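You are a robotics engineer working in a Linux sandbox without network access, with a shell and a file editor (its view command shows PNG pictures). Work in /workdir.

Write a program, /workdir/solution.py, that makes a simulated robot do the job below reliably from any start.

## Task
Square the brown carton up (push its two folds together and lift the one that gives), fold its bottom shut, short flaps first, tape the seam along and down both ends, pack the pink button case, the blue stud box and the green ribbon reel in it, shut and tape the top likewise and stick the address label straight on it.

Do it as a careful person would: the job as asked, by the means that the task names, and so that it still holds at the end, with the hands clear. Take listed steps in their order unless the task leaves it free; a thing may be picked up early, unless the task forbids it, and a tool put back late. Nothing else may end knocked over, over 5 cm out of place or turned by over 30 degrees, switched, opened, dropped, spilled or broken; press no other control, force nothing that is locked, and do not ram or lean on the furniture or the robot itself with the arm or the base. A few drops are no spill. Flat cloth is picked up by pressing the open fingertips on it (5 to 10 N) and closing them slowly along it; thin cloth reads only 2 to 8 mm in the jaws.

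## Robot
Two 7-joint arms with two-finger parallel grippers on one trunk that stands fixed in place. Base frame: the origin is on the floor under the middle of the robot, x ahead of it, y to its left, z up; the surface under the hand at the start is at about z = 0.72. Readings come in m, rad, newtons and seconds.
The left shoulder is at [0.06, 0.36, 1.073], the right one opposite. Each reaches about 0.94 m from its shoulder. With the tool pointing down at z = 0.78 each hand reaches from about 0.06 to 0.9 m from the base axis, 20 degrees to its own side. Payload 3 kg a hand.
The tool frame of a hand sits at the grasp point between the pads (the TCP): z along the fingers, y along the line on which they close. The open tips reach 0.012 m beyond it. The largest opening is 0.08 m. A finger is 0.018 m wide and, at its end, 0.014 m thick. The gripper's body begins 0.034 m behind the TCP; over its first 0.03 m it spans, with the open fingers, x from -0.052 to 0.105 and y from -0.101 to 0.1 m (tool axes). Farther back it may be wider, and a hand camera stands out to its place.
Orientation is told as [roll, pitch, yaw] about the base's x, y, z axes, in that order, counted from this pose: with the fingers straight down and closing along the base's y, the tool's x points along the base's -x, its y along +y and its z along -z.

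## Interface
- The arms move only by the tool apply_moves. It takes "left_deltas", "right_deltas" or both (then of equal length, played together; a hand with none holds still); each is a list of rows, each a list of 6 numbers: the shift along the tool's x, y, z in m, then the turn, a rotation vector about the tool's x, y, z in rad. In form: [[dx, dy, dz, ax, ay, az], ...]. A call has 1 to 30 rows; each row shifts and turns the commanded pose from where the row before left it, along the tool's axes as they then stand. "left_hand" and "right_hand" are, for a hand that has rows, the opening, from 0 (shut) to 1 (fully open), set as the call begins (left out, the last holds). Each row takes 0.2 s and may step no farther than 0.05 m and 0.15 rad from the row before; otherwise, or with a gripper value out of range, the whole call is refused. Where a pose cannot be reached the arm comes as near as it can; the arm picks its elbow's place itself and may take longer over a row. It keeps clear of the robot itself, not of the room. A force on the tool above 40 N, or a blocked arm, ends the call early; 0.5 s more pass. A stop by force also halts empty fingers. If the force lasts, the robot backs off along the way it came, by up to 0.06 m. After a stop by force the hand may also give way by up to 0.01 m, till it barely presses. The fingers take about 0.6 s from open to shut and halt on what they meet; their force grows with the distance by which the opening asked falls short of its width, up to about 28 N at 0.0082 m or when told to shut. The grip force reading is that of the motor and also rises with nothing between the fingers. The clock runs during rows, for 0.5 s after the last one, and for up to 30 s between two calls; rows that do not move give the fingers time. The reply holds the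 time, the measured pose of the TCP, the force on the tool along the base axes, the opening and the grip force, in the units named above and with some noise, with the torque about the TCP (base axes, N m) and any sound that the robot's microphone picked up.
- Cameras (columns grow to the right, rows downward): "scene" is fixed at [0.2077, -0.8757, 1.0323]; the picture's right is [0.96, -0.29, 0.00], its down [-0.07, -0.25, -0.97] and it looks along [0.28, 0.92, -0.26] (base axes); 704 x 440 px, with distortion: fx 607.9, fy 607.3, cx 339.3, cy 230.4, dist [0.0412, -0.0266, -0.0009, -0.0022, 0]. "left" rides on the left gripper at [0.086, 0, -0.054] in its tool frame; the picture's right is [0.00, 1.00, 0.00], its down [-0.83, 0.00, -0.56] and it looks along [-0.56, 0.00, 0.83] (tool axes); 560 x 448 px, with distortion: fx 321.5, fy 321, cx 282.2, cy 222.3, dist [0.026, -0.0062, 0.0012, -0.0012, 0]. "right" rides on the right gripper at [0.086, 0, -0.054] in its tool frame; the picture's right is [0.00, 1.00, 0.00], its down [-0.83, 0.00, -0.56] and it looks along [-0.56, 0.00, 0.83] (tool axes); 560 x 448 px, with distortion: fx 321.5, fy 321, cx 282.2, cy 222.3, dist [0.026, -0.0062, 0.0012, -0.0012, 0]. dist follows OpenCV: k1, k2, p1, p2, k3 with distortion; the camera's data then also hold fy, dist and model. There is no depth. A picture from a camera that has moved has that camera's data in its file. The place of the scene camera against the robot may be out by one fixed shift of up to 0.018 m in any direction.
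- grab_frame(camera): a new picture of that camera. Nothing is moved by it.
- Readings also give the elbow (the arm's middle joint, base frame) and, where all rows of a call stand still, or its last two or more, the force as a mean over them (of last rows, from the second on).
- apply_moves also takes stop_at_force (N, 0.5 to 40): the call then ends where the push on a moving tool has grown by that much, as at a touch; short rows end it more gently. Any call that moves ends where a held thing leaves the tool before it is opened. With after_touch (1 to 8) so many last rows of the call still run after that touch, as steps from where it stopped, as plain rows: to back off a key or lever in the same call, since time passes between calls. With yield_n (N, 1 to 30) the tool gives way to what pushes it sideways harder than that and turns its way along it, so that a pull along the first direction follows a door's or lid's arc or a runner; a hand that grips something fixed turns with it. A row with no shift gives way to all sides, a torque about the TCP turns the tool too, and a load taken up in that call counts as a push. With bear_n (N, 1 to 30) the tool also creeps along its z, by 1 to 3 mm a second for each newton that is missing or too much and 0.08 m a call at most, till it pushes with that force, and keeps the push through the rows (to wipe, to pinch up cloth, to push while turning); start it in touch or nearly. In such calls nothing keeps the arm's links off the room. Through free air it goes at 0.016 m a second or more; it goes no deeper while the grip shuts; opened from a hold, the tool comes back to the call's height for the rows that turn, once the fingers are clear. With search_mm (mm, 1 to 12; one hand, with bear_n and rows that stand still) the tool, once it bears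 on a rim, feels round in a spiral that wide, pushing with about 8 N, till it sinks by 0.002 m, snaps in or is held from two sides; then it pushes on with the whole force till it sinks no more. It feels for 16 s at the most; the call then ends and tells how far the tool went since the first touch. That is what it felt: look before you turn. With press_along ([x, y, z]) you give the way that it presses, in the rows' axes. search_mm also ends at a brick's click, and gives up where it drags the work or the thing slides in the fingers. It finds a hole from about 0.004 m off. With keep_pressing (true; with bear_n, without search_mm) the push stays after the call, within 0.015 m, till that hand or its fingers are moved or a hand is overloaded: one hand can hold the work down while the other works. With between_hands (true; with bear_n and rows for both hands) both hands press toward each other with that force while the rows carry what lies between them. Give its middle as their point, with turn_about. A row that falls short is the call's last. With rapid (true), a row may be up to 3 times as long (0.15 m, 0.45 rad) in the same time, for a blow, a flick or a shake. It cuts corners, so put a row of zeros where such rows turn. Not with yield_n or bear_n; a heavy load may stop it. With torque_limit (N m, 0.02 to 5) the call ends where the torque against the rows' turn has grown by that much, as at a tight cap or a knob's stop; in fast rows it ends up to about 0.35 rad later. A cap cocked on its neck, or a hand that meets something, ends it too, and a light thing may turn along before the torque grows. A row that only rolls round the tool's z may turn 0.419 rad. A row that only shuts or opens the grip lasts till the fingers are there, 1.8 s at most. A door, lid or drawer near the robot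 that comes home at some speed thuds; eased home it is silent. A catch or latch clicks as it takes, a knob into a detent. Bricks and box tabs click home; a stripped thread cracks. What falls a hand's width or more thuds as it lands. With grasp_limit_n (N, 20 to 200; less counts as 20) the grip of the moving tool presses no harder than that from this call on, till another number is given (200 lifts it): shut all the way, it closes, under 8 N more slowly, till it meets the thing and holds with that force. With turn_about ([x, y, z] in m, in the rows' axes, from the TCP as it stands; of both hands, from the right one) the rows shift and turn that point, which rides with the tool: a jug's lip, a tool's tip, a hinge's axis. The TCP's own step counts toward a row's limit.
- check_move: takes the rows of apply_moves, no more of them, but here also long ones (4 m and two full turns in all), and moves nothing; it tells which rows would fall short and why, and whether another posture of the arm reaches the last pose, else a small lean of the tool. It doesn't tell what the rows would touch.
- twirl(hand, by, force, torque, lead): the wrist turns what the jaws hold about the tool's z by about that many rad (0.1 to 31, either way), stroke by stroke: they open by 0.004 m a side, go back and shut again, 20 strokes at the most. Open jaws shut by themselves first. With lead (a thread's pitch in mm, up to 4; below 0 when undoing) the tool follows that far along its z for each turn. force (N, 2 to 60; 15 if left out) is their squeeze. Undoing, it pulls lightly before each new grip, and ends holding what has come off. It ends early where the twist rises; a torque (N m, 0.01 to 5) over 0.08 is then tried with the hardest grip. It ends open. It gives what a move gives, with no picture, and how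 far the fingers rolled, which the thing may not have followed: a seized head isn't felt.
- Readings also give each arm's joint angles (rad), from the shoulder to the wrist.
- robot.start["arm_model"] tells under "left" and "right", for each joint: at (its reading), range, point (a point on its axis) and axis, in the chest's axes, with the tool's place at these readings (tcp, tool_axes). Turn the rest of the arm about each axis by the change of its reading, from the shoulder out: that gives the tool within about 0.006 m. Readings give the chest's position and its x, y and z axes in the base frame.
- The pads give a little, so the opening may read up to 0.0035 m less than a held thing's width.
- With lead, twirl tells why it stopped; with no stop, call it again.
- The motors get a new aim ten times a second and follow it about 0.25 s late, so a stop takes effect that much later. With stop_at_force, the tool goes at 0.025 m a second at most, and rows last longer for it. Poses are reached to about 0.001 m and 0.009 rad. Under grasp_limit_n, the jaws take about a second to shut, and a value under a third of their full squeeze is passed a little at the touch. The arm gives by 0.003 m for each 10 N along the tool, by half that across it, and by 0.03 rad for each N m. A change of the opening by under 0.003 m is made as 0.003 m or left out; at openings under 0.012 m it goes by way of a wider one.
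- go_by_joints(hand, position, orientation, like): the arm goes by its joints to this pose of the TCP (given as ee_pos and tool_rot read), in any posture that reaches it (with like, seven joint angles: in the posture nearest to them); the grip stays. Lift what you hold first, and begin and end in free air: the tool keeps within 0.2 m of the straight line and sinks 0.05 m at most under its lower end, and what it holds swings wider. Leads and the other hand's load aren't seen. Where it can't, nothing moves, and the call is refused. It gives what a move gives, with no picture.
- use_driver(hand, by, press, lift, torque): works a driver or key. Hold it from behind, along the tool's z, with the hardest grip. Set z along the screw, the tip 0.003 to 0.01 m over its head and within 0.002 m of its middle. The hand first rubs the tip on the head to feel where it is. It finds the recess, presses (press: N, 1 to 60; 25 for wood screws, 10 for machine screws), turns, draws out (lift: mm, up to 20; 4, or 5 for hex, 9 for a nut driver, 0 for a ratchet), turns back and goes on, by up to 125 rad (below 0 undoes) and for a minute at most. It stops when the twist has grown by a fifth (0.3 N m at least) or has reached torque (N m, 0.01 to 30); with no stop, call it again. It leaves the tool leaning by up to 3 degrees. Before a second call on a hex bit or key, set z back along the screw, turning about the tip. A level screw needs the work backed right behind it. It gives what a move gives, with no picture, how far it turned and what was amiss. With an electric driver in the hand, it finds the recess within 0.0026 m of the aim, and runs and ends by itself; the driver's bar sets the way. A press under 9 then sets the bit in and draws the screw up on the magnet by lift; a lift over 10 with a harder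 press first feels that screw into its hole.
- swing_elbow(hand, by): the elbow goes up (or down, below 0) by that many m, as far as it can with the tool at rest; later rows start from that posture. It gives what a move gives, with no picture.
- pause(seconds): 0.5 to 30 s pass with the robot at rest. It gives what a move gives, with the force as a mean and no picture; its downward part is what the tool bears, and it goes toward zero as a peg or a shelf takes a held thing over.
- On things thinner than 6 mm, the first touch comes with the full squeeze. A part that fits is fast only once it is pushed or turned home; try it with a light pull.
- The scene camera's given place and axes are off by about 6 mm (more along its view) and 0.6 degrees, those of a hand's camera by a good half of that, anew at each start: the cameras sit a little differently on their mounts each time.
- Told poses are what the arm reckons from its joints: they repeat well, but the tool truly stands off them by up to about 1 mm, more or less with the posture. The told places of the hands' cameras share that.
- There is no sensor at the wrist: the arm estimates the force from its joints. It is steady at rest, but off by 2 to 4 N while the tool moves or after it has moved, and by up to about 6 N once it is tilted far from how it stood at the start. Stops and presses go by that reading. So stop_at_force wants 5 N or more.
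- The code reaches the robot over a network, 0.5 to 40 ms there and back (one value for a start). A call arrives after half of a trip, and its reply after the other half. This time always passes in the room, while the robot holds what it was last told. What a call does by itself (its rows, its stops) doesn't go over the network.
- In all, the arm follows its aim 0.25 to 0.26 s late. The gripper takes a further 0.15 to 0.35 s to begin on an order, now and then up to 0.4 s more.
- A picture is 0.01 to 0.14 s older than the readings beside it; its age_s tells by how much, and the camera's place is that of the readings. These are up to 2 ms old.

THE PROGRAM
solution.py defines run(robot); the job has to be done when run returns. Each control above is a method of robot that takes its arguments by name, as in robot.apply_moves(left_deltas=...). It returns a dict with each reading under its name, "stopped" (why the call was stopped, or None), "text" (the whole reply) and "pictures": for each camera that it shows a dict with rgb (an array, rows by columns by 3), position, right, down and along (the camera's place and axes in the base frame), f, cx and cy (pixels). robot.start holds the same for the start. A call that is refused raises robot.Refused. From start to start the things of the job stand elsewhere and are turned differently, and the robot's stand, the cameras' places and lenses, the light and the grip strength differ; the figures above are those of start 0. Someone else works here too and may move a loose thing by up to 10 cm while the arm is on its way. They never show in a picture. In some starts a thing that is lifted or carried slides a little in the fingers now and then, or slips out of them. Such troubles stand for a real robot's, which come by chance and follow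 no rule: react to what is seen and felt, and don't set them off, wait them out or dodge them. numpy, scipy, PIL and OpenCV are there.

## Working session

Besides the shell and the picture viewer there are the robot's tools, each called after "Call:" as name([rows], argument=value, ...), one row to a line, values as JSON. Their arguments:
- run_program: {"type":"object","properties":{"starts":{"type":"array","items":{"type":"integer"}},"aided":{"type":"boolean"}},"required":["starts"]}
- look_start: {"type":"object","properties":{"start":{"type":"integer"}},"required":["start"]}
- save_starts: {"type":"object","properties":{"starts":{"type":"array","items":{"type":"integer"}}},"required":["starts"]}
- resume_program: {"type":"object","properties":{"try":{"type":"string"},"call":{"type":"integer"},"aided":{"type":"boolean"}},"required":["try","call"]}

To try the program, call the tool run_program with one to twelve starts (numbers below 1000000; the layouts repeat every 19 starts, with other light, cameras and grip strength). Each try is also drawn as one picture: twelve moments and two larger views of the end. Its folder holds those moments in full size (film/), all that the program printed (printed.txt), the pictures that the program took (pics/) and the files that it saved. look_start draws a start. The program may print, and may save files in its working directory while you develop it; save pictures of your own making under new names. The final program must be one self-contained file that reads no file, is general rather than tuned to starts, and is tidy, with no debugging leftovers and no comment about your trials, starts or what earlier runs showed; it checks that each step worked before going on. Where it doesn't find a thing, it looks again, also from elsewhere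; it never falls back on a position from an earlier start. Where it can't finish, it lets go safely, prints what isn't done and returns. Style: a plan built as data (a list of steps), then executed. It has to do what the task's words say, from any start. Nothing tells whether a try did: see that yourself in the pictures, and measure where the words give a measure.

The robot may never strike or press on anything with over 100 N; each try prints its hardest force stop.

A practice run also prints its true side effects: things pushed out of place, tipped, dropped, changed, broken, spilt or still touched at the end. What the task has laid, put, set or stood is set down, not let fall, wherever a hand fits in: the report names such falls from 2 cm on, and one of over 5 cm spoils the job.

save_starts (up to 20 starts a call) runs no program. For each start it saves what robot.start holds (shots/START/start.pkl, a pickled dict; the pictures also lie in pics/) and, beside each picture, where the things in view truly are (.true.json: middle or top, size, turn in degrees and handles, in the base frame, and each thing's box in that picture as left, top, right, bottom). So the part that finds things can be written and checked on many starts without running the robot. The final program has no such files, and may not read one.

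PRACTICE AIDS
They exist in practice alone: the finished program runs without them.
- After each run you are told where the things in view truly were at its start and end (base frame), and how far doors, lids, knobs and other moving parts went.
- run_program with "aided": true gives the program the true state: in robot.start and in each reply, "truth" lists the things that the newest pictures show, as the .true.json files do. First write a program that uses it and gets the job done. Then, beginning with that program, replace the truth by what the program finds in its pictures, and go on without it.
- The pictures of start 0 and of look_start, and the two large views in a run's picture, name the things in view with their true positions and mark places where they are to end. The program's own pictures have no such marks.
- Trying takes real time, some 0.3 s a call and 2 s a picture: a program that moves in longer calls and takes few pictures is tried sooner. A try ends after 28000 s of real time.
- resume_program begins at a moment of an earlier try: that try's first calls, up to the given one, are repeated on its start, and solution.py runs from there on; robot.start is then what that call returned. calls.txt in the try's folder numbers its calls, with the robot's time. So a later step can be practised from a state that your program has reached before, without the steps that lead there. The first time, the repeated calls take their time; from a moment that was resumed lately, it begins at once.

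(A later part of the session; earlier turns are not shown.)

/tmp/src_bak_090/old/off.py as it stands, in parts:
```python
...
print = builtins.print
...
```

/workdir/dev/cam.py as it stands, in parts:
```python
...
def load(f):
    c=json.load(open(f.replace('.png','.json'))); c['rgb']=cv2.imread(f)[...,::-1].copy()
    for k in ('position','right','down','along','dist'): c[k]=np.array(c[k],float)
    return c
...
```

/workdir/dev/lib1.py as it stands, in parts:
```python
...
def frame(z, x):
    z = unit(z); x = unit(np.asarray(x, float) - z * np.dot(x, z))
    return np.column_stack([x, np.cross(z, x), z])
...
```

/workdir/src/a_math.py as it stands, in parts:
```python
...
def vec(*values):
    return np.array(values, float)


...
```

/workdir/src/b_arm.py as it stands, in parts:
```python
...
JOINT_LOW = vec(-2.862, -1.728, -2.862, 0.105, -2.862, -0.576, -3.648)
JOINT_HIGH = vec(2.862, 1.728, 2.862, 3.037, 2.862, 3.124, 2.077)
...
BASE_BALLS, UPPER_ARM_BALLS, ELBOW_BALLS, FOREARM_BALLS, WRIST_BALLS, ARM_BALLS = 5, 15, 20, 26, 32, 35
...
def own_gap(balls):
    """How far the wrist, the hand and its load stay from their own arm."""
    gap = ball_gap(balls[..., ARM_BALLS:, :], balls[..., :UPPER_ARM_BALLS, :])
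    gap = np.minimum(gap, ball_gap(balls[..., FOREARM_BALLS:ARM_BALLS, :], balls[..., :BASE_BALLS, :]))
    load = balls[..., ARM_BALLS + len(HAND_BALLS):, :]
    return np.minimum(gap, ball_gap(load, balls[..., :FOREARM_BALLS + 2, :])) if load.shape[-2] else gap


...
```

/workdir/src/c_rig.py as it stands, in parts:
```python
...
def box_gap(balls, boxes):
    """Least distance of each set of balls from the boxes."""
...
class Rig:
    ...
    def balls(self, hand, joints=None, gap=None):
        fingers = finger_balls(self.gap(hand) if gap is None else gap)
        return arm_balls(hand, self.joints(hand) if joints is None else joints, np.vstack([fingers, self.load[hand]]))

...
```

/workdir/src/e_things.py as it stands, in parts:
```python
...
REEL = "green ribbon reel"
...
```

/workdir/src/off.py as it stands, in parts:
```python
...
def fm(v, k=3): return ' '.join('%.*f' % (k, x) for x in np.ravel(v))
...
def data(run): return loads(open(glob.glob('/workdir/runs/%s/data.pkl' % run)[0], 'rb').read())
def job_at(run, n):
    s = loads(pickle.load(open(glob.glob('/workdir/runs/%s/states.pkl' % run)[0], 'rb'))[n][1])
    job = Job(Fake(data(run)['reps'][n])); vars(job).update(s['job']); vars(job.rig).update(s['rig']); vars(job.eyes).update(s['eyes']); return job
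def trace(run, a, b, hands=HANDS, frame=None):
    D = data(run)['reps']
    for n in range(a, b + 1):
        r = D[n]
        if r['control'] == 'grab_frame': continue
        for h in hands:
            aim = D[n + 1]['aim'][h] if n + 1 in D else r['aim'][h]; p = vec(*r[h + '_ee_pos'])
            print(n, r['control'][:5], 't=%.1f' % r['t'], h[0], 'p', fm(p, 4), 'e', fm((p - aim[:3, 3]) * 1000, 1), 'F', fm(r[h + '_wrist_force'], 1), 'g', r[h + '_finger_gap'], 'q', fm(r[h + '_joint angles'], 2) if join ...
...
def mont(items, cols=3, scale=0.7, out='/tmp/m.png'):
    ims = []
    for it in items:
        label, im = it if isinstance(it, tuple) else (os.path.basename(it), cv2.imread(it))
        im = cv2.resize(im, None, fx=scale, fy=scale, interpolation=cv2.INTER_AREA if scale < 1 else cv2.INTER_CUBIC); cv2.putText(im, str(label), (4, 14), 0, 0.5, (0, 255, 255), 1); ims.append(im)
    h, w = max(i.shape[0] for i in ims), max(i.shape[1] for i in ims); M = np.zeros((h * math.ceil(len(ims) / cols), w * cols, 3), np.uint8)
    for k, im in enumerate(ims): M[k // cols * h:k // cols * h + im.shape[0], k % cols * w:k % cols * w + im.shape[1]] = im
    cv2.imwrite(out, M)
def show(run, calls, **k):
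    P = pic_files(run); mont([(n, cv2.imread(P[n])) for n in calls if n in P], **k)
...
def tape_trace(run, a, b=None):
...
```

```bash
cd /workdir; python3 -c "
exec(open('/workdir/src/off.py').read())
trace('111_start74',600,612,['right'])
show('111_start74',[599,604,625,628,631,666,669,695], cols=4, scale=0.75)
"
```

```text
600 go_by t=1167.5 r p 0.3885 -0.3754 0.9492 e 0.2 0.0 0.2 F 1.3 -1.3 -1.3 g 0.0794 q 
601 go_by t=1169.2 r p 0.4017 -0.3852 0.9058 e 0.5 0.3 0.1 F -0.4 -0.7 0.6 g 0.0794 q 
602 go_by t=1170.9 r p 0.4546 -0.4977 0.9487 e 0.7 0.3 -0.3 F 2.0 -1.4 0.4 g 0.0794 q 
603 apply t=1174.0 r p 0.4083 -0.4768 0.8289 e -0.1 0.4 -0.1 F 3.1 -2.1 1.2 g 0.0497 q 
605 apply t=1175.6 r p 0.4092 -0.4768 0.7688 e 0.8 0.4 -0.2 F 3.3 -0.9 0.7 g 0.0497 q 
606 apply t=1177.5 r p 0.4095 -0.4771 0.7492 e 1.1 0.1 0.2 F 2.7 -1.5 2.6 g 0.0497 q 
607 apply t=1179.4 r p 0.4090 -0.4772 0.7488 e 0.6 -0.0 -0.2 F 2.1 -1.2 0.6 g 0.022 q 
608 pause t=1180.9 r p 0.4090 -0.4772 0.7488 e 0.6 -0.0 -0.2 F 2.2 -1.5 0.4 g 0.022 q 
609 apply t=1183.4 r p 0.4086 -0.4768 0.9481 e 0.0 0.0 0.0 F 1.6 -1.8 0.3 g 0.0 q 
610 go_by t=1185.9 r p 0.3108 -0.4630 0.8147 e 0.1 0.7 0.2 F -0.3 -0.5 0.6 g 0.0 q 
611 go_by t=1187.9 r p 0.3591 -0.4998 0.9174 e 0.4 -0.2 0.1 F -0.9 -1.3 -0.5 g 0.0 q 
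612 go_by t=1190.3 r p 0.2894 -0.6497 1.1465 e -0.5 0.0 -0.5 F 2.6 -0.6 0.0 g 0.0 q 
```

View /tmp/m.png

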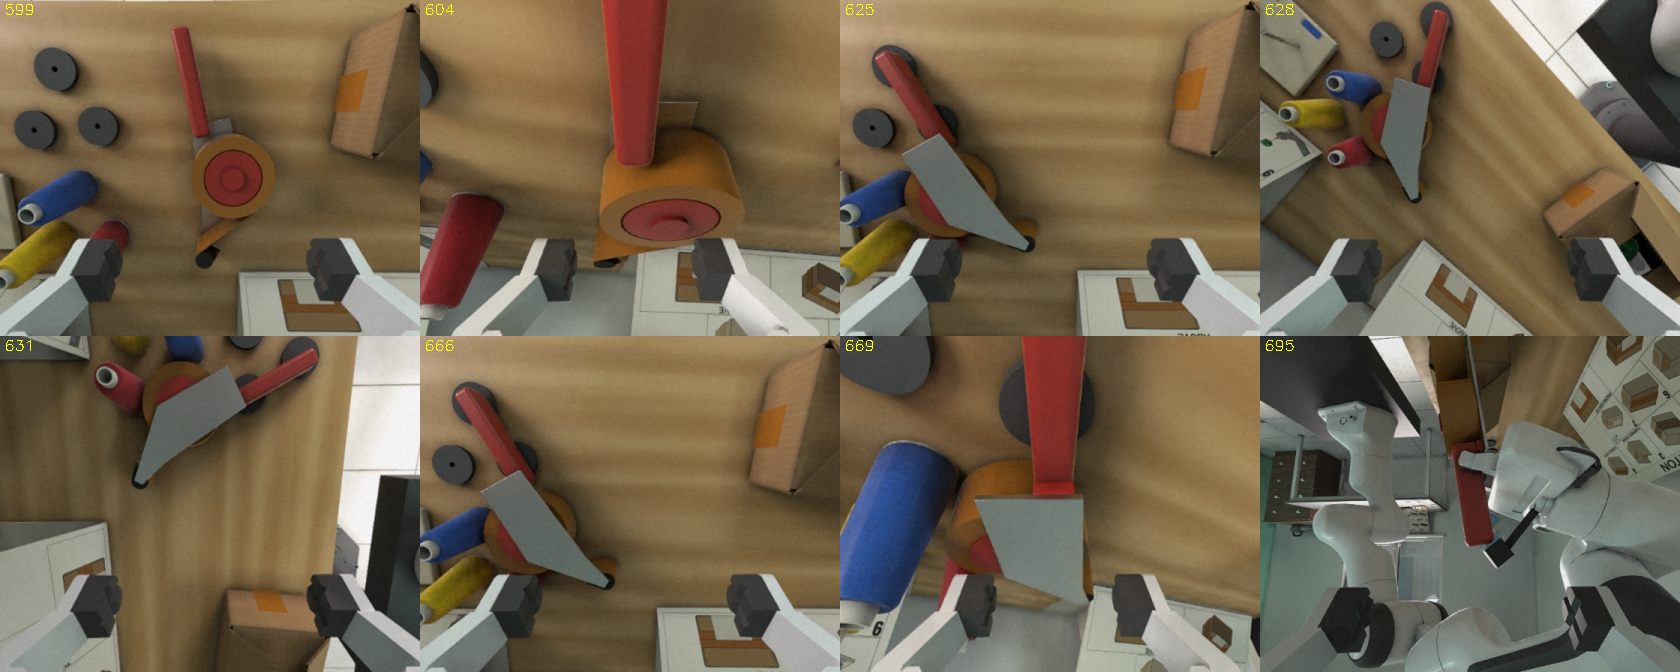

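```bash
cd /workdir; python3 -c "
exec(open('/workdir/src/off.py').read())
trace('111_start74',487,498,['left'])
D=data('111_start74')['reps']
job=job_at('111_start74',474); rig=job.rig
for n in range(493,498):
    q=vec(*D[n]['left_joint angles']); b=rig.balls('left',q,0.055); print(n, fm(q,2), {k:'%.0f'%(1000*box_gap(b[:,BASE_BALLS:],v)[0]) for k,v in rig.obstacles.items() if box_gap(b[:,BASE_BALLS:],v)[0]<0.06}, fm(D[n]['left_wrist_force'],1), fm(D[n]['left_tool_rot'],2))
print(job.where[REEL][:3,3], job.where['label'][:3,3], job.where['carton'].frame[:3,3])
print(); tape_trace('111_start70',520,552)
" 2>&1 | cut -c1-190; grep -n "^== 2[01]" runs/111_start70/log.txt runs/111_start57/log.txt; sed -n 478,500p runs/111_start74/calls.txt | tr '\n' ' '
```

```text
Traceback (most recent call last):
  File "<string>", line 5, in <module>
    job=job_at('111_start74',474); rig=job.rig
  File "<string>", line 62, in job_at
KeyError: 474
487 go_by t=941.8 l p 0.5481 -0.0495 0.8855 e -0.1 0.0 0.1 F -0.4 -0.7 -0.2 g 0.0798 q 
488 go_by t=943.5 l p 0.5482 -0.0350 0.8736 e -0.5 -0.2 -0.2 F -1.2 0.3 0.5 g 0.0798 q 
489 apply t=945.6 l p 0.5486 -0.0344 0.7788 e -0.1 0.4 -0.0 F -1.4 -0.1 0.3 g 0.0759 q 
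491 apply t=947.5 l p 0.5484 -0.0349 0.7440 e -0.3 -0.1 0.2 F -0.4 0.3 0.2 g 0.0759 q 
492 apply t=949.1 l p 0.5486 -0.0346 0.7436 e -0.1 0.2 -0.2 F 1.1 0.3 -0.3 g 0.0553 q 
493 pause t=950.6 l p 0.5486 -0.0345 0.7437 e -0.1 0.3 -0.1 F 1.1 0.4 -0.3 g 0.0553 q 
494 apply t=952.8 l p 0.5487 -0.0347 0.8943 e -0.0 0.1 0.5 F 0.4 -0.4 -1.5 g 0.0553 q 
495 go_by t=956.7 l p 0.6263 0.1045 0.8959 e 0.3 -0.4 0.0 F -2.0 -0.5 -0.8 g 0.0553 q 
496 go_by t=958.7 l p 0.6830 0.2716 0.9325 e 0.1 0.4 0.1 F 0.6 -0.4 -2.0 g 0.0553 q 
497 go_by t=960.3 l p 0.7005 0.3905 0.9726 e 0.0 0.0 0.0 F 1.1 1.1 0.7 g 0.0553 q 
498 apply t=963.1 l p 0.6999 0.3909 1.0723 e -0.6 0.4 -0.3 F -0.5 1.2 -1.0 g 0.0553 q 
runs/111_start70/log.txt:54:== 20 @498 t=955 (1657s) take the tape gun
runs/111_start70/log.txt:56:== 21 @512 t=980 (1683s) tape the top
runs/111_start70/log.txt:68:== 20 @566 t=1081 (1883s) take the tape gun
runs/111_start70/log.txt:70:== 21 @579 t=1102 (1905s) tape the top
runs/111_start57/log.txt:53:== 20 @484 t=965 (1672s) take the tape gun
runs/111_start57/log.txt:55:== 21 @498 t=990 (1704s) tape the top
478 927.6 s go_by_joints 479 929.5 s apply_moves 480 929.5 s grab_frame 481 929.6 s grab_frame 482 934.6 s go_by_joints 483 936.3 s go_by_joints 484 938.0 s go_by_joints 485 939.1 s apply_moves 486 939.1 s grab_frame 487 941.8 s go_by_joints 488 943.5 s go_by_joints 489 945.6 s apply_moves 490 945.7 s grab_frame 491 947.5 s apply_moves 492 949.1 s apply_moves 493 950.6 s pause 494 952.8 s apply_moves 495 956.7 s go_by_joints 496 958.7 s go_by_joints 497 960.3 s go_by_joints 498 963.1 s apply_moves 499 964.9 s go_by_joints 500 967.2 s go_by_joints 
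```

```bash
cd /workdir; python3 -c "
exec(open('/workdir/src/off.py').read())
D=data('111_start74')['reps']
job=job_at('111_start74',462); rig=job.rig
for n in range(493,500):
    q=vec(*D[n]['left_joint angles']); b=rig.balls('left',q,0.055); print(n, fm(q,2), {k:'%.0f'%(1000*box_gap(b[:,BASE_BALLS:],v)[0]) for k,v in rig.obstacles.items() if box_gap(b[:,BASE_BALLS:],v)[0]<0.08}, fm(D[n]['left_wrist_force'],1), fm(D[n]['left_tool_rot'],2), 'own %.0f'%(1000*own_gap(b)[0]), fm(D[n]['left_elbow']))
print(job.where[REEL][:3,3], job.where['label'][:3,3], job.where['carton'].frame[:3,3], job.eyes.table[:3,3]); print(JOINT_LOW,JOINT_HIGH)
print(); tape_trace('111_start70',512,552); print(); tape_trace('111_start57',498,552)
" 2>&1 | cut -c1-190; sed -n 286,300p src/c_rig.py
```

```text
493 1.38 0.98 -0.75 1.84 1.24 0.73 1.54 {'table': '12', 'leaflet': '28', 'feeder': '10', 'carton': '19', 'green ribbon reel': '2'} 1.1 0.4 -0.3 0.00 0.17 1.66 own 135 0.170 0.080 1.200
494 1.56 0.72 -1.00 1.94 0.98 0.89 1.70 {'carton': '48'} 0.4 -0.4 -1.5 0.00 0.17 1.66 own 134 0.131 0.119 1.282
495 1.12 0.63 -0.79 1.86 0.57 0.96 0.77 {'leaflet': '66'} -2.0 -0.5 -0.8 0.04 0.06 0.72 own 147 0.214 0.176 1.295
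496 0.65 0.52 -0.54 1.78 0.14 1.02 -0.14 {'wall': '73'} 0.6 -0.4 -2.0 0.14 0.12 -0.21 own 141 0.259 0.262 1.313
497 0.37 0.46 -0.40 1.74 -0.13 1.06 -0.73 {'wall': '46'} 1.1 1.1 0.7 0.14 0.26 -0.77 own 134 0.265 0.315 1.323
498 0.37 0.36 -0.40 1.62 -0.15 1.27 -0.76 {'wall': '47'} -0.5 1.2 -1.0 0.14 0.26 -0.78 own 134 0.241 0.324 1.342
499 0.37 0.36 -0.40 1.62 -0.15 1.27 -0.76 {'wall': '47'} -0.1 0.7 0.2 0.14 0.26 -0.78 own 134 0.241 0.324 1.343
[ 0.5492 -0.0357  0.734 ] [0.6018 0.0916 0.795 ] [ 0.3762 -0.1782  0.72  ] [0.255 0.2   0.72 ]
[-2.862 -1.728 -2.862  0.105 -2.862 -0.576 -3.648] [2.862 1.728 2.862 3.037 2.862 3.124 2.077]

517 roller 148 117 412 aim 117 412 slope 50 F -0 -0 -4 g 0.022 FL 0 -0 -3 
518 roller -1 135 44 aim 136 44 slope 96 F -1 1 -7 g 0.022 FL 1 -2 -2 
519 roller -0 135 44 aim 136 44 slope 96 F -1 1 -6 g 0.022 FL 0 -1 -2 
536 roller 0 136 40 aim 135 40 slope 96 F -1 -1 -7 g 0.022 FL -2 -1 -4 
537 roller 0 136 40 aim 135 40 slope 96 F -1 -1 -7 g 0.022 FL 0 -1 10 
538 roller -0 136 40 aim 135 40 slope 96 F -1 -1 -7 g 0.022 FL -0 0 19 
539 roller -0 123 -43 aim 124 -43 slope 106 F -1 -0 -6 g 0.022 FL 1 -0 17 
540 roller 0 119 -44 aim 113 -43 slope 104 F -2 6 -6 g 0.0221 FL 1 -1 18 rip
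541 roller -0 122 -42 aim 124 -42 slope 106 F -1 0 -6 g 0.022 FL 1 -0 18 
542 roller -0 122 -13 aim 124 -14 slope 106 F -1 -1 -7 g 0.022 FL 1 -1 17 
543 roller 1 118 -15 aim 112 -14 slope 104 F -1 7 -6 g 0.0221 FL 1 -4 17 snap, rip
544 roller 0 122 -14 aim 124 -14 slope 106 F -2 1 -6 g 0.022 FL -0 -1 17 
545 roller -1 107 17 aim 100 16 slope 93 F -1 5 -3 g 0.0223 FL 1 -1 16 
546 roller -1 108 11 aim 100 9 slope 93 F -2 7 -0 g 0.0225 FL -1 3 17 
547 roller -1 108 11 aim 100 8 slope 93 F -2 6 1 g 0.0225 FL -0 3 17 
548 roller -1 107 11 aim 107 11 slope 93 F -1 6 1 g 0.0225 FL -1 3 17 
549 roller -1 107 11 aim 107 11 slope 93 F -1 6 0 g 0.0225 FL -1 3 17 
550 roller -0 101 109 aim 107 111 slope 95 F -2 -0 -8 g 0.022 FL -0 1 -1 snap

505 roller -1 135 41 aim 136 41 slope 96 F -1 -2 -1 g 0.022 FL -1 0 2 
516 roller 0 136 40 aim 136 40 slope 96 F -1 -2 -2 g 0.022 FL 0 0 0 
517 roller -0 136 40 aim 136 40 slope 96 F -1 -2 -2 g 0.022 FL -1 1 8 
518 roller -0 136 40 aim 136 40 slope 96 F -1 -2 -2 g 0.022 FL 1 2 11 
519 roller 0 124 -43 aim 123 -42 slope 106 F -0 -2 -1 g 0.022 FL 1 1 11 
520 roller -0 119 -45 aim 113 -42 slope 104 F -1 3 -1 g 0.022 FL 1 1 11 rip
521 roller 0 124 -43 aim 124 -42 slope 106 F -0 -3 -1 g 0.022 FL 0 1 11 
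522 roller -0 124 -15 aim 124 -14 slope 106 F 0 -2 -2 g 0.022 FL 1 1 11 
523 roller 0 118 -15 aim 113 -14 slope 105 F -1 3 -2 g 0.0221 FL 1 1 11 rip
524 roller 0 123 -14 aim 124 -14 slope 106 F -1 -3 -2 g 0.022 FL 1 1 10 
525 roller -1 100 16 aim 100 16 slope 95 F -1 -1 -2 g 0.022 FL 1 1 11 
526 roller -1 100 12 aim 100 9 slope 95 F -1 -1 6 g 0.022 FL 2 -0 10 rip
527 roller -1 81 12 aim 80 9 slope 85 F -0 1 7 g 0.022 FL 2 0 10 rip
528 roller -1 81 12 aim 80 9 slope 85 F -1 1 7 g 0.022 FL 0 1 1 
532 roller -1 81 12 aim 80 9 slope 85 F -1 0 7 g 0.022 FL 0 0 1 
534 roller -1 52 11 aim 48 7 slope 57 F -2 -0 7 g 0.022 FL 0 1 1 rip
535 roller -1 -23 11 aim -26 8 slope 43 F -1 -0 4 g 0.022 FL -0 1 0 rip, rip, rip, rip, rip
536 roller -0 -88 10 aim -89 8 slope 38 F -1 -1 3 g 0.022 FL -1 1 1 rip, rip, rip
539 roller -0 -87 10 aim -89 8 slope 37 F -1 -1 3 g 0.022 FL -0 1 1 
540 roller -0 -87 10 aim -89 8 slope 37 F -1 -0 3 g 0.022 FL -1 1 1 
541 roller -0 -87 10 aim -89 8 slope 37 F -1 -1 3 g 0.022 FL -4 2 9 
542 roller -2 -122 -26 aim -122 -27 slope 22 F -1 -0 -2 g 0.022 FL -5 2 10 rip
543 roller -2 -123 -41 aim -122 -41 slope 22 F -0 -1 -2 g 0.022 FL -5 2 9 
544 roller -1 -117 -45 aim -113 -41 slope 23 F -2 -7 -2 g 0.0227 FL -5 2 9 rip, snap, rip
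545 roller -1 -123 -42 aim -122 -41 slope 23 F -2 -1 -2 g 0.0227 FL -5 2 9 
546 roller -1 -122 -40 aim -122 -41 slope 38 F -1 -2 -2 g 0.0227 FL -5 2 10 
547 roller -2 -116 -40 aim -116 -41 slope 46 F -0 -2 -3 g 0.0227 FL -4 2 10 
548 roller -1 -117 -41 aim -116 -41 slope 50 F -2 -3 -3 g 0.0227 FL -4 2 9 
549 roller -1 -118 -42 aim -116 -41 slope 54 F -1 -4 -3 g 0.0227 FL -4 2 10 snap
550 roller -2 -123 20 aim -124 20 slope 56 F -1 -2 -3 g 0.0227 FL -4 2 10 
551 roller -1 -123 20 aim -124 20 slope 56 F -1 -2 -3 g 0.0227 FL -1 1 1 
552 roller -1 -29 99 aim -29 100 slope 60 F -2 -1 -3 g 0.0227 FL -1 -0 1 
                                      orientation=Rotation.from_matrix((target @ DOWN)[:3, :3]).as_euler("xyz").tolist())
                except Trouble:
                    self.move({hand: [tool_pose(hand, between) for between in np.linspace(self.joints(hand), joints, 10)[1:]]})
                    continue
                if reply["stopped"]:
                    self.aim = {each: self.measured(each) for each in HANDS}
                    raise Trouble(reply["stopped"])
                self.aim[hand] = target

    def routes(self, order, effort):
        """A route for each (hand, goal) in the order, or None. No arm goes nearer to the other one than it has to be in the end."""
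        def apart_at(joints):
            return ball_gap(*(self.balls(hand, joints[hand]) for hand in HANDS))[0]

        standing, routes = {hand: self.joints(hand) for hand in HANDS}, []
```

```bash
cd /workdir; sed -n 56,70p runs/111_start70/log.txt | cut -c1-150; python3 -c "
exec(open('/workdir/src/off.py').read())
import glob
ims=[]
for s in (74,66,58,65):
    ims.append((s,cv2.imread(glob.glob('/workdir/runs/111_start%d/pics/000_scene.png'%s)[0] if glob.glob('/workdir/runs/111_start%d/pics/000_scene.png'%s) else sorted(glob.glob('/workdir/runs/111_start%d/film/*.png'%s))[0])))
mont(ims,cols=2,scale=1.0)
"; ls runs/111_start74/film runs/111_start74/pics | head -30
```

```text
== 21 @512 t=980 (1683s) tape the top
   REFUSED 516 go_by_joints: it found no way there; nothing moved right 1.23 0.21 -1.00 1.19 0.22 2.06 0.28
   REFUSED 517 go_by_joints: it found no way there; nothing moved right 0.59 0.90 -0.58 1.12 1.21 2.29 0.85
   travel 518 right 2 off 2.14
   find 520 held s0.53/0.11 off -4 -2 -0.2   
   [538] l p=0.465 -0.250 0.841 e=0.3 -2.9 10.6 F=-0.1 0.5 18.5 g=0.0799
   heard 543 ['snap']
   DAB 544 0.123 -0.014 106.000 1 ['snap', 'rip'] 26.0 0.022
Could not tape the top: the roller doesn't lay tape on the lid
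   heard 550 ['snap']
   [550] l p=0.448 -0.251 0.935 e=-1.3 -4.2 -10.5 F=0.3 1.0 -1.1 g=0.0797
   find 557 carton s0.26/0.45 off -10 -9 -5.6 42 44 84 86 89  
== 20 @566 t=1081 (1883s) take the tape gun
   find 570 tape s0.45/0.28 off 3 0 -0.2   
== 21 @579 t=1102 (1905s) tape the top
runs/111_start74/film:
00_0s.png
01_33s.png
02_113s.png
03_164s.png
04_230s.png
05_327s.png
06_508s.png
07_697s.png
08_867s.png
09_1015s.png
10_1255s.png
11_1419s.png

runs/111_start74/pics:
000_left.json
000_left.png
000_right.json
000_right.png
000_scene.json
000_scene.png
006_left.json
006_left.png
011_left.json
011_left.png
014_left.json
014_left.png
021_right.json
021_right.png
025_right.json
```

View /tmp/m.png

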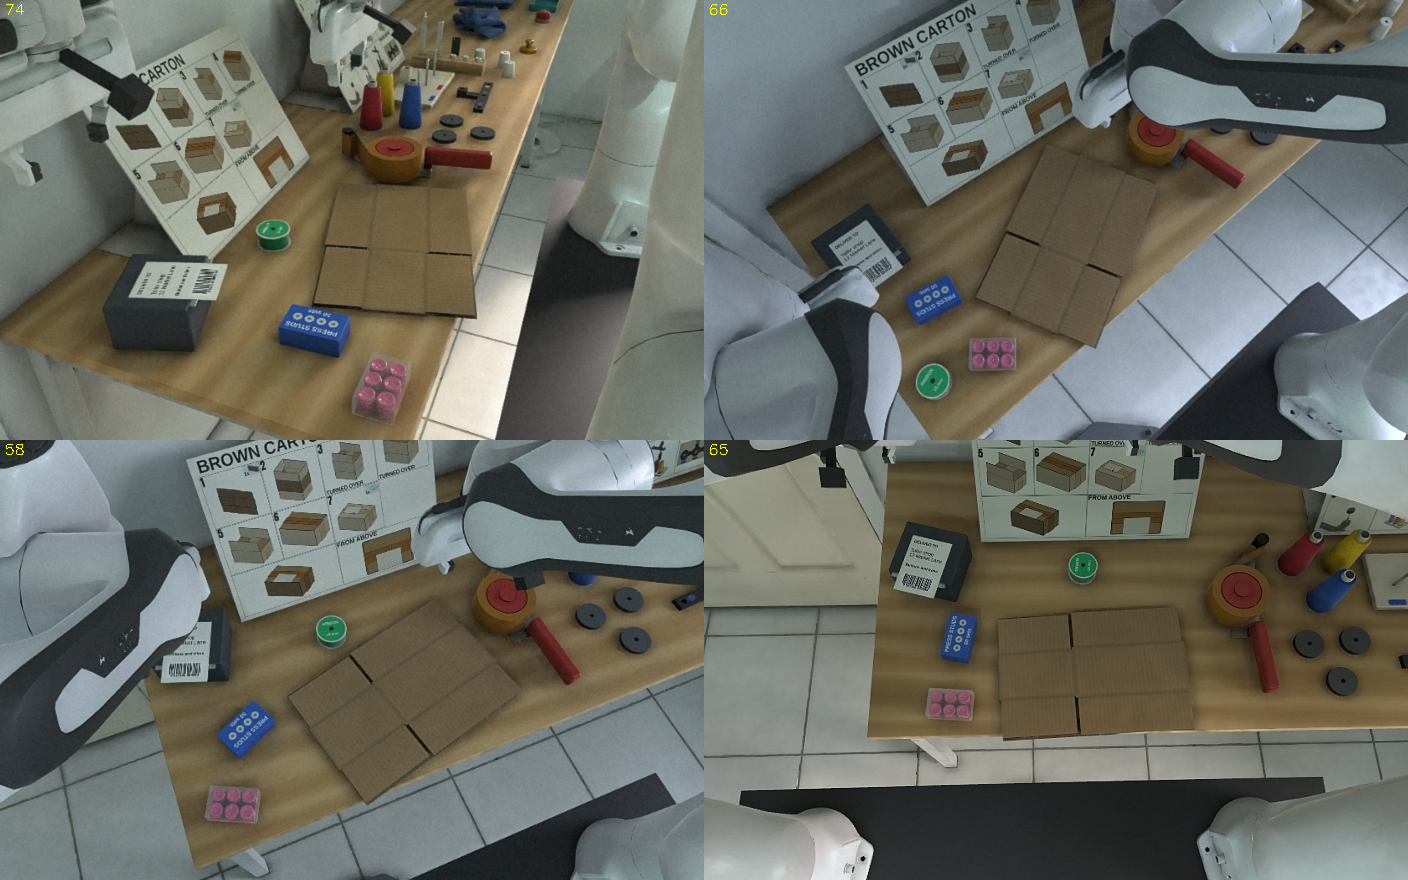

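```bash
cd /workdir; python3 -c "
exec(open('/workdir/src/off.py').read())
import glob
ims=[]
tgt=vec(0.8,0.39,1.03)
best=[]
for run in ('111_start74','111_start55'):
  for f in glob.glob('/workdir/runs/%s/pics/*.png'%run):
    c=json.load(open(f[:-3]+'json')); d=tgt-c['position']; z=d@c['along']
    if z>0.1:
        u,v=d@c['right']/z, d@c['down']/z
        if abs(u)<0.8 and abs(v)<0.65: best.append((np.hypot(u,v)+z*.3,f,u*c['f']+c['cx'],v*c['f']+c['cy']))
best.sort()
for _,f,u,v in best[:6]:
    im=cv2.imread(f); cv2.circle(im,(int(u),int(v)),8,(0,0,255),1); ims.append((f[-28:],im))
print(len(best)); mont(ims,cols=3,scale=0.9)
"
```

```text
3
```

View /tmp/m.png

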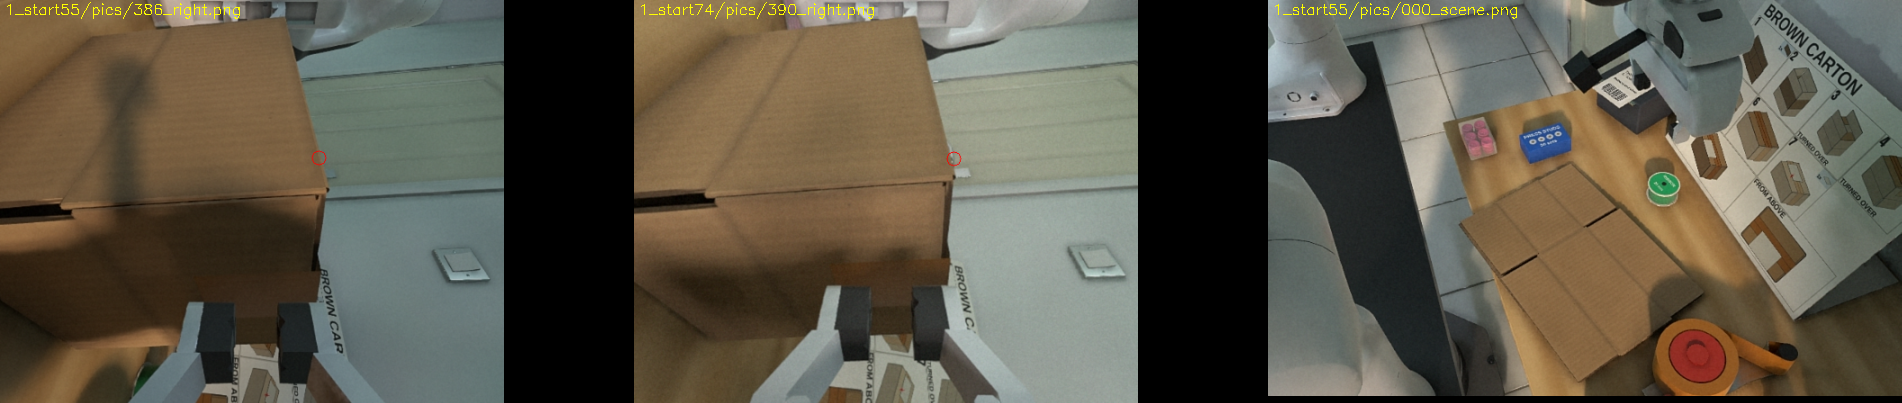

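```bash
cd /workdir; grep -H "Could not" runs/{08,09,10,11}*/log.txt 2>/dev/null | grep "left the tool\|between the fingers\|slipped" | sed 's/runs\///; s/\/log.txt//; s/: the held thing.*//' | cut -c1-110; ls runs | awk -F_ '$1>=78{print $1}' | uniq -c | tr '\n' ' '
```

```text
092_start23:Could not take the tape gun: stopped in row 7 (right hand)
094_start39:Could not take the tape gun: stopped in row 10 (right hand)
102_start27:Could not put the tape gun back: stopped in row 3 (right hand)
102_start31:Could not pack the pink button case: stopped in row 4 (left hand)
102_start31:Could not take the tape gun: stopped in row 4 (right hand)
103_start36:Could not take the tape gun: stopped in row 6 (right hand)
103_start38:Could not peel the label off: the label is not between the fingers
111_start58:Could not take the tape gun: stopped in row 4 (right hand)
111_start61:Could not take the tape gun: stopped in row 4 (right hand)
111_start74:Could not pack the green ribbon reel: stopped in row 7 (left hand)
111_start74:Could not take the tape gun: stopped in row 10 (right hand)
111_start78:Could not take the tape gun: stopped in row 5 (right hand)
      1 078       1 079       1 080       1 081       4 082       4 083       6 084       4 085       1 086       6 087       1 088       1 089       4 090       1 091       6 092       1 093       6 094       1 095       1 096       1 097       1 098       1 099       1 100       1 101       8 102      11 103       1 104       1 105       1 106       1 107       1 108       1 109       1 110      12 111 
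```

```bash
cd /workdir; sed -n 1,58p src/b_arm.py | cut -c1-200; sed -n 26,235p src/d_see.py
```

```text
# ---------------------------------------------------------------- model of the arms

LINKS = [(0, 0, 0), (0, 0, -1), (0, 0.316, 1), (0.0825, 0, 1), (-0.0825, 0.384, -1), (0, 0, 1), (0.088, 0, 1)]
FLANGE_TO_TCP = 0.207
JOINT_LOW = vec(-2.862, -1.728, -2.862, 0.105, -2.862, -0.576, -3.648)
JOINT_HIGH = vec(2.862, 1.728, 2.862, 3.037, 2.862, 3.124, 2.077)
RIGHT_LINKS = [np.array(balls) for balls in (
    [(0, -.07, 0, .06), (0, -.02, 0, .06), (0, 0, -.12, .06), (0, 0, -.18, .062), (0, 0, -.26, .08)],
    [(0, 0, .02, .06), (0, 0, .07, .06), (0, -.07, .03, .055), (0, -.12, 0, .058), (0, -.17, 0, .058)],
    [(0, 0, -.06, .055), (0, 0, -.1, .058), (.04, .03, -.035, .055), (.0825, .06, 0, .066), (.0825, .02, 0, .055)],
    [(0, 0, .02, .055), (0, 0, .06, .066), (-.04, .035, .03, .055), (-.0825, .105, 0, .058), (-.0825, .06, 0, .055)],
    [(0, 0, -.22, .056), (0, .047, -.18, .05), (0, 0, -.17, .055), (0, .062, -.135, .05), (0, .072, -.09, .048),
     (0, .078, -.05, .049), (0, .045, 0, .05), (0, .08, 0, .052)],
    [(0, 0, 0, .05), (.045, .015, 0, .05), (.088, .05, 0, .056), (.088, -.01, 0, .05)],
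    [(0, 0, .075, .046), (.035, .035, .082, .028), (.048, .048, .085, .022)])]
LINK_BALLS = {"right": RIGHT_LINKS,
              "left": [balls * ((1, 1, -1, 1) if index % 2 else (1, -1, 1, 1)) for index, balls in enumerate(RIGHT_LINKS)]}
BASE_BALLS, UPPER_ARM_BALLS, ELBOW_BALLS, FOREARM_BALLS, WRIST_BALLS, ARM_BALLS = 5, 15, 20, 26, 32, 35
HAND_BALLS = np.array(
    [(0, y, -.054, .021) for y in np.linspace(-.083, .083, 7)] + [(0, y, -.08, .03) for y in np.linspace(-.072, .072, 5)]
    + [(-.037, y, z, .017) for y in (-.004, .004) for z in (-.06, -.075)]
    + [(x, y, z, .015) for x, z in ((.083, -.07), (.101, -.058)) for y in (-.01, .01)] + [(.055, 0, -.095, .016)])
NOTHING = np.zeros((0, 4))


def joint_signs(hand):
    mirror = -SIDE[hand]
    return vec(mirror, 1, mirror, -1, mirror, -1, mirror), vec(0, 0, 0, 0, 0, math.pi, mirror * math.pi / 4)


def shoulder(hand):
    return vec(0.06, 0.36 * SIDE[hand], 1.073)


def hand_mount(hand):
    return turn(Z, 180 + 45 * SIDE[hand])[:3, :3]


def link_step(index, angles):
    length, offset, twist = LINKS[index]
    tilt = np.array([[1, 0, 0], [0, 0, -twist], [0, twist, 0]]) if twist else np.eye(3)
    spin = np.zeros((len(angles), 3, 3))
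    spin[:, 0, 0] = spin[:, 1, 1] = np.cos(angles)
    spin[:, 1, 0] = np.sin(angles)
    spin[:, 0, 1], spin[:, 2, 2] = -spin[:, 1, 0], 1
    return X * length + tilt[:, 2] * offset, tilt @ spin


def link_frames(hand, joints):
    """Origins and axes of the seven links and the tool, for rows of joint angles."""
    signs, zero = joint_signs(hand)
    angles = np.atleast_2d(joints) * signs + zero
    origin, axes, frames = shoulder(hand)[None], np.eye(3)[None], []
    for index in range(7):
        offset, rotation = link_step(index, angles[:, index])
        origin, axes = origin + axes @ offset + np.zeros((len(angles), 1)), axes @ rotation


def sample(image, pixels):
    """An image's values at pixels given as complex numbers; zero outside it."""
    rows = np.atleast_2d(pixels)
    values = cv2.remap(image, np.float32(rows.real), np.float32(rows.imag), cv2.INTER_LINEAR)
    return values.reshape(pixels.shape + image.shape[2:])


def colour(hue, least, most=9):
    """A tint: it tells how surely each pixel has a colour. Hues go by the red and blue that it has more than green."""
    def tint(tones):
        red, green, blue = cv2.split(tones)
        along = (red - green) * cos(hue) + (blue - green) * sin(hue)
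        aside = (blue - green) * cos(hue) - (red - green) * sin(hue)
        strength = np.minimum(along - 2 * np.maximum(np.abs(aside) - 0.25 * along, 0) - least, most - along)
        return np.clip(0.5 + strength / least, 0, 1)

    return tint


WOOD, BARE_WOOD, TAPE, RED = colour(-64, 0.17), colour(-64, 0.17, 0.62), colour(-61, 0.52), colour(-5, 0.45)
PINK, BLUE, GREEN = colour(21, 0.16, 0.66), colour(125, 0.22), colour(202, 0.25)


def paper(tones):
    return np.float32((tones.mean(2) > np.median(tones) - 0.2) & (np.ptp(tones, axis=2) < 0.3))


def by_dark_grey(tones):
    """Where a pixel is not wood and has a dark grey patch near it."""
    level = tones.mean(2)
    dark = np.uint8((level < np.median(level) - 0.3) & (np.ptp(tones, axis=2) < 0.3))
    return cv2.dilate(cv2.erode(dark, np.ones((9, 9))), np.ones((121, 121))) * (1 - WOOD(tones))


class View:
    """A hand camera's picture without distortion; the balls cover what of the robot may be in it."""

    def __init__(self, picture, hand, balls):
        self.hand = hand
        self.lens = vec((picture["f"], 0, picture["cx"]), (0, picture.get("fy", picture["f"]), picture["cy"]), (0, 0, 1))
        self.frame = pose(picture["position"], vec(picture["right"], picture["down"], picture["along"]).T)
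        self.rgb = cv2.undistort(np.uint8(picture["rgb"]), self.lens, vec(*picture.get("dist", [0] * 5)))
        self.tones = np.log(blurred(np.float32(self.rgb), 0.8) + 8)
        self.clear = np.pad(np.ones(np.subtract(self.rgb.shape[:2], 16), np.float32), 8)
        for ball, pixel, depth in zip(balls, *self.project(balls[:, :3])):
            if depth > 1.5 * ball[3] and abs(pixel) < 2000:
                cv2.circle(self.clear, (int(pixel.real), int(pixel.imag)), int(picture["f"] * ball[3] / depth) + 4, 0, -1)
        self.fields = {}

    def project(self, points):
        """Pixels, as complex numbers, and depths."""
        seen = np.float32(points - self.frame[:3, 3]) @ np.float32(self.frame[:3, :3] @ self.lens.T)
        depths = np.maximum(seen[..., 2], 0.001)
        return (seen[..., 0] + 1j * seen[..., 1]) / depths, depths

    def normals(self, points, directions):
        """Pixels of points on edges, and the ways across those edges."""
        pixels = self.project(points)[0]
        across = (self.project(points + 0.002 * directions)[0] - pixels) * 1j
        return pixels, across / (np.abs(across) + 1e-6)

    def field(self, tint, blur):
        """The edges of a tint, or all edges: vectors of twice their angle, of length 1 at a clear edge."""
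        if (tint, blur) not in self.fields:
            if blur:
                self.fields[tint, blur] = blurred(self.field(tint, 0), blur) * max(1, blur / 2)
            else:
                image = blurred(tint(self.tones), 1)[..., None] if tint else self.tones @ TONE_AXES.T
                down, right = np.gradient(image, axis=(0, 1))
                energy = (right ** 2 + down ** 2).sum(2)
                level = cv2.dilate(energy, np.ones((5, 5))) + (0.003 if tint else 0.0001 + 3 * np.median(energy))
                field = np.dstack([(right ** 2 - down ** 2).sum(2), 2 * (right * down).sum(2)])
                self.fields[tint, 0] = field * (self.clear / level)[..., None]
        return self.fields[tint, blur]

    def response(self, tint, blur, pixels, normals):
        values, doubled = sample(self.field(tint, blur), pixels), normals ** 2
        return values[..., 0] * doubled.real + values[..., 1] * doubled.imag


def mount_errors(views):
    """How the hands' cameras truly sit: so that the rays to features that two views share meet."""
    sift, features, pairs = cv2.SIFT_create(1200, contrastThreshold=0.02), [], []
    for view in views:
        grey = cv2.createCLAHE(2, (4, 4)).apply(cv2.cvtColor(view.rgb, cv2.COLOR_RGB2GRAY))
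        spots, marks = sift.detectAndCompute(grey, np.uint8(view.clear))
        features.append((vec(*((*spot.pt, 1) for spot in spots)) - (0.25, 0.25, 0), marks))
    for i, j in itertools.combinations(range(len(views)), 2):
        matches = cv2.BFMatcher().knnMatch(features[i][1], features[j][1], 2)
        matches = np.array([(a.queryIdx, a.trainIdx) for a, b in matches if a.distance < 0.8 * b.distance], int).reshape(-1, 2)
        pairs.append([(k, features[k][0][column] @ np.linalg.inv(views[k].lens).T) for k, column in zip((i, j), matches.T)])
    spread = np.array([MOUNT_SPREAD] * 2 + [POSE_SPREAD] * len(views))

    def misses(values):
        """By how many pixels the rays miss each other; features that are not on the table don't count."""
        errors, result = values.reshape(-1, 6) * spread, []
        frames = [view.frame @ small_pose(errors[HANDS.index(view.hand)] + error) for view, error in zip(views, errors[2:])]
        for pair in pairs:
            first, second = (rays @ frames[k][:3, :3].T for k, rays in pair)
            base, normal = frames[pair[1][0]][:3, 3] - frames[pair[0][0]][:3, 3], np.cross(first, second)
            size = np.linalg.norm(normal, axis=1)
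            depths = vec(*((np.cross(base, rays) * normal).sum(1) for rays in (first, second))) / size ** 2
            miss = views[0].lens[0, 0] * (normal @ base) / size / np.hypot(*depths)
            result.append(np.where(np.abs(depths - 0.5).max(0) < 0.35, miss, 99))
        return np.concatenate(result)

    values = np.zeros(spread.size)
    for gate in (8, 3, 1.2, 0.8):
        used = np.abs(misses(values)) < gate
        values = least_squares(lambda each: np.r_[np.tanh(misses(each)[used] / gate) * 2, each], values, max_nfev=5).x
    return {hand: small_pose(error * MOUNT_SPREAD) for hand, error in zip(HANDS, values.reshape(-1, 6))}


def ray_hits(eye, points, boxes):
    """Whether the way from the eye to each point leads through one of the boxes."""
    hit = np.zeros(len(points), bool)
    for frame, half in boxes:
        start, slopes = (eye - frame[:3, 3]) @ frame[:3, :3], 1 / ((points - eye) @ frame[:3, :3] + 1e-12)
        middle, reach = -start * slopes, half * np.abs(slopes)
        hit |= np.maximum((middle - reach).max(1), 0) < np.minimum((middle + reach).min(1), 1)
    return hit


class Wireframe:
    """Points along the edges of a shape: a function that gives boxes for the angles of its hinges."""

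    def __init__(self, shape, angles, tint):
        self.shape, self.tint = shape, tint
        halves = np.array([box.half for box in shape(angles)])
        self.spacing = np.clip(halves.sum() / 100, 0.003, 0.011)
        rows = []
        for (owner, half), axis, signs in itertools.product(enumerate(halves), range(3), itertools.product((-1, 1), repeat=2)):
            along, first, second = np.roll(np.eye(3), -axis, 0) * vec(1, *signs)[:, None]
            count = int(2 * half[axis] / self.spacing)
            rows += [(owner, (first + second + along * (2 * k + 1 - count) / count) * half, along, first, second) for k in range(count)]
        self.owners, *self.local = map(np.array, zip(*rows))

    def placed(self, frame, angles):
        """The boxes, and the points with the directions of their edges and of the two faces that meet there."""
        boxes = [Box(frame @ box.frame, box.half) for box in self.shape(angles)]
        frames = np.array([box.frame for box in boxes])[self.owners]
        points, *directions = (np.einsum("nij,nj->ni", frames[:, :3, :3], local) for local in self.local)
        return boxes, points + frames[:, :3, 3], *directions

    def visible(self, frame, angles, views):
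        """Points and directions, and for each view which of the points lie on an outer edge that faces it."""
        boxes, points, along, first, second = self.placed(frame, angles)
        beside = np.pad([points + 0.001 * a - 0.0005 * b for a, b in ((first, second), (second, first))], ((0, 0), (0, 0), (0, 1)))
        outer = box_gap(beside.swapaxes(0, 1), boxes) > 0
        return points, along, [outer & ~ray_hits(view.frame[:3, 3], points + 0.0002 * (first + second), boxes) for view in views]

    def scores(self, views, frame, angles, blur, shifts=np.zeros((1, 3)), every=1):
        """The summed edge response for each shift of the shape, and the number of points in sight."""
        points, along, seen = self.visible(frame, angles, views)
        total = count = 0
        for view, chosen in zip(views, seen):
            chosen = np.flatnonzero(chosen)[::every]
            if len(chosen):
                pixels, normals = view.normals(points[chosen] + shifts[:, None], along[chosen])
                total = total + view.response(self.tint, blur, pixels, normals).sum(1)
                count = count + sample(view.clear, pixels).sum(1)
        return total + np.zeros(len(shifts)), count

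    def search(self, views, frame, angles, shifts, swing, step, keep):
        """The best few places, well apart, among a frame's shifts along its axes and its turns by up to the swing."""
        points, shifts = self.placed(np.eye(4), angles)[1], shifts @ frame[:3, :3].T
        middle = shift(*points.mean(0))
        count = math.ceil(math.radians(swing) * 1.3 * np.linalg.norm(points.std(0)[:2]) / step)
        frames = [frame @ middle @ turn(Z, yaw) @ np.linalg.inv(middle) for yaw in np.linspace(-swing, swing, 2 * count + 1)]
        blur = round(0.45 * step * views[0].lens[0, 0] / min(np.linalg.norm(view.frame[:3, 3] - frame[:3, 3]) for view in views))
        rated = [self.scores(views, each, angles, blur, shifts, math.ceil(1.2 * step / self.spacing)) for each in frames]
        table = np.array([total / np.sqrt(count + 20) for total, count in rated])
        for _ in range(keep):
            row, column = np.unravel_index(table.argmax(), table.shape)
            yield shift(*shifts[column]) @ frames[row]
            table[max(row - 1, 0):row + 2, np.linalg.norm(shifts - shifts[column], axis=1) < 1.5 * step] = -np.inf

    def refine(self, views, frame, angles, widths):
        """Draws the shape onto the edges near it, looking ever less far across them."""
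        for widest, narrowest in zip(widths, widths[1:]):
            points, along, seen = self.visible(frame, angles, views)
            nudges = np.eye(3 + len(angles)) * np.r_[0.001, 0.001, 0.5, np.ones(len(angles))]
            nudged = np.array([self.placed(frame @ place(*nudge[:2], 0, nudge[2]), angles + nudge[3:])[1] for nudge in nudges])
            slopes, profiles = [], []
            for view, chosen in zip(views, seen):
                if chosen.any():
                    pixels, normals = view.normals(points[chosen], along[chosen])
                    strides = normals * view.lens[0, 0] / view.project(points[chosen])[1]
                    slopes.append(((view.project(nudged[:, chosen])[0] - pixels) / (strides + 1e-9)).real.T)
                    profiles.append(view.response(self.tint, 0, pixels[:, None] + strides[:, None] * ACROSS, normals[:, None]))
            if not slopes:
                break
            slopes, profiles, change = np.vstack(slopes), np.maximum(np.vstack(profiles), 0) ** 2, np.zeros(len(nudges))
            for width in np.geomspace(widest, narrowest, 10):
                window = profiles * np.exp(-0.5 * ((ACROSS - np.float32(slopes @ change)[:, None]) / np.float32(width)) ** 2)
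                stiffness = slopes.T @ (slopes * window.sum(1)[:, None]) + 1e-6 * np.eye(len(change))
                change = np.linalg.solve(stiffness, slopes.T @ (window @ ACROSS))
            change = change @ nudges
            frame, angles = frame @ place(*change[:2], 0, change[2]), angles + change[3:]
        total, count = self.scores(views, frame, angles, 1)
        return Fit((total[0] - 0.1 * np.sum(count)) * self.spacing, total[0] / (np.sum(count) + 1), frame, angles)

    def swing(self, views, fit, index, values):
        """The fit with one hinge at another of the values, if that is clearly better."""
        trials = [fit.angles] + [np.where(np.arange(len(fit.angles)) == index, value, fit.angles) for value in values]
        rated = [self.scores(views, fit.frame, angles, 3) for angles in trials]
        gains = vec(*(total[0] - 0.08 * np.sum(count) for total, count in rated))
        return fit._replace(angles=trials[np.argmax(gains + 2 * (np.arange(len(gains)) == 0))])
```

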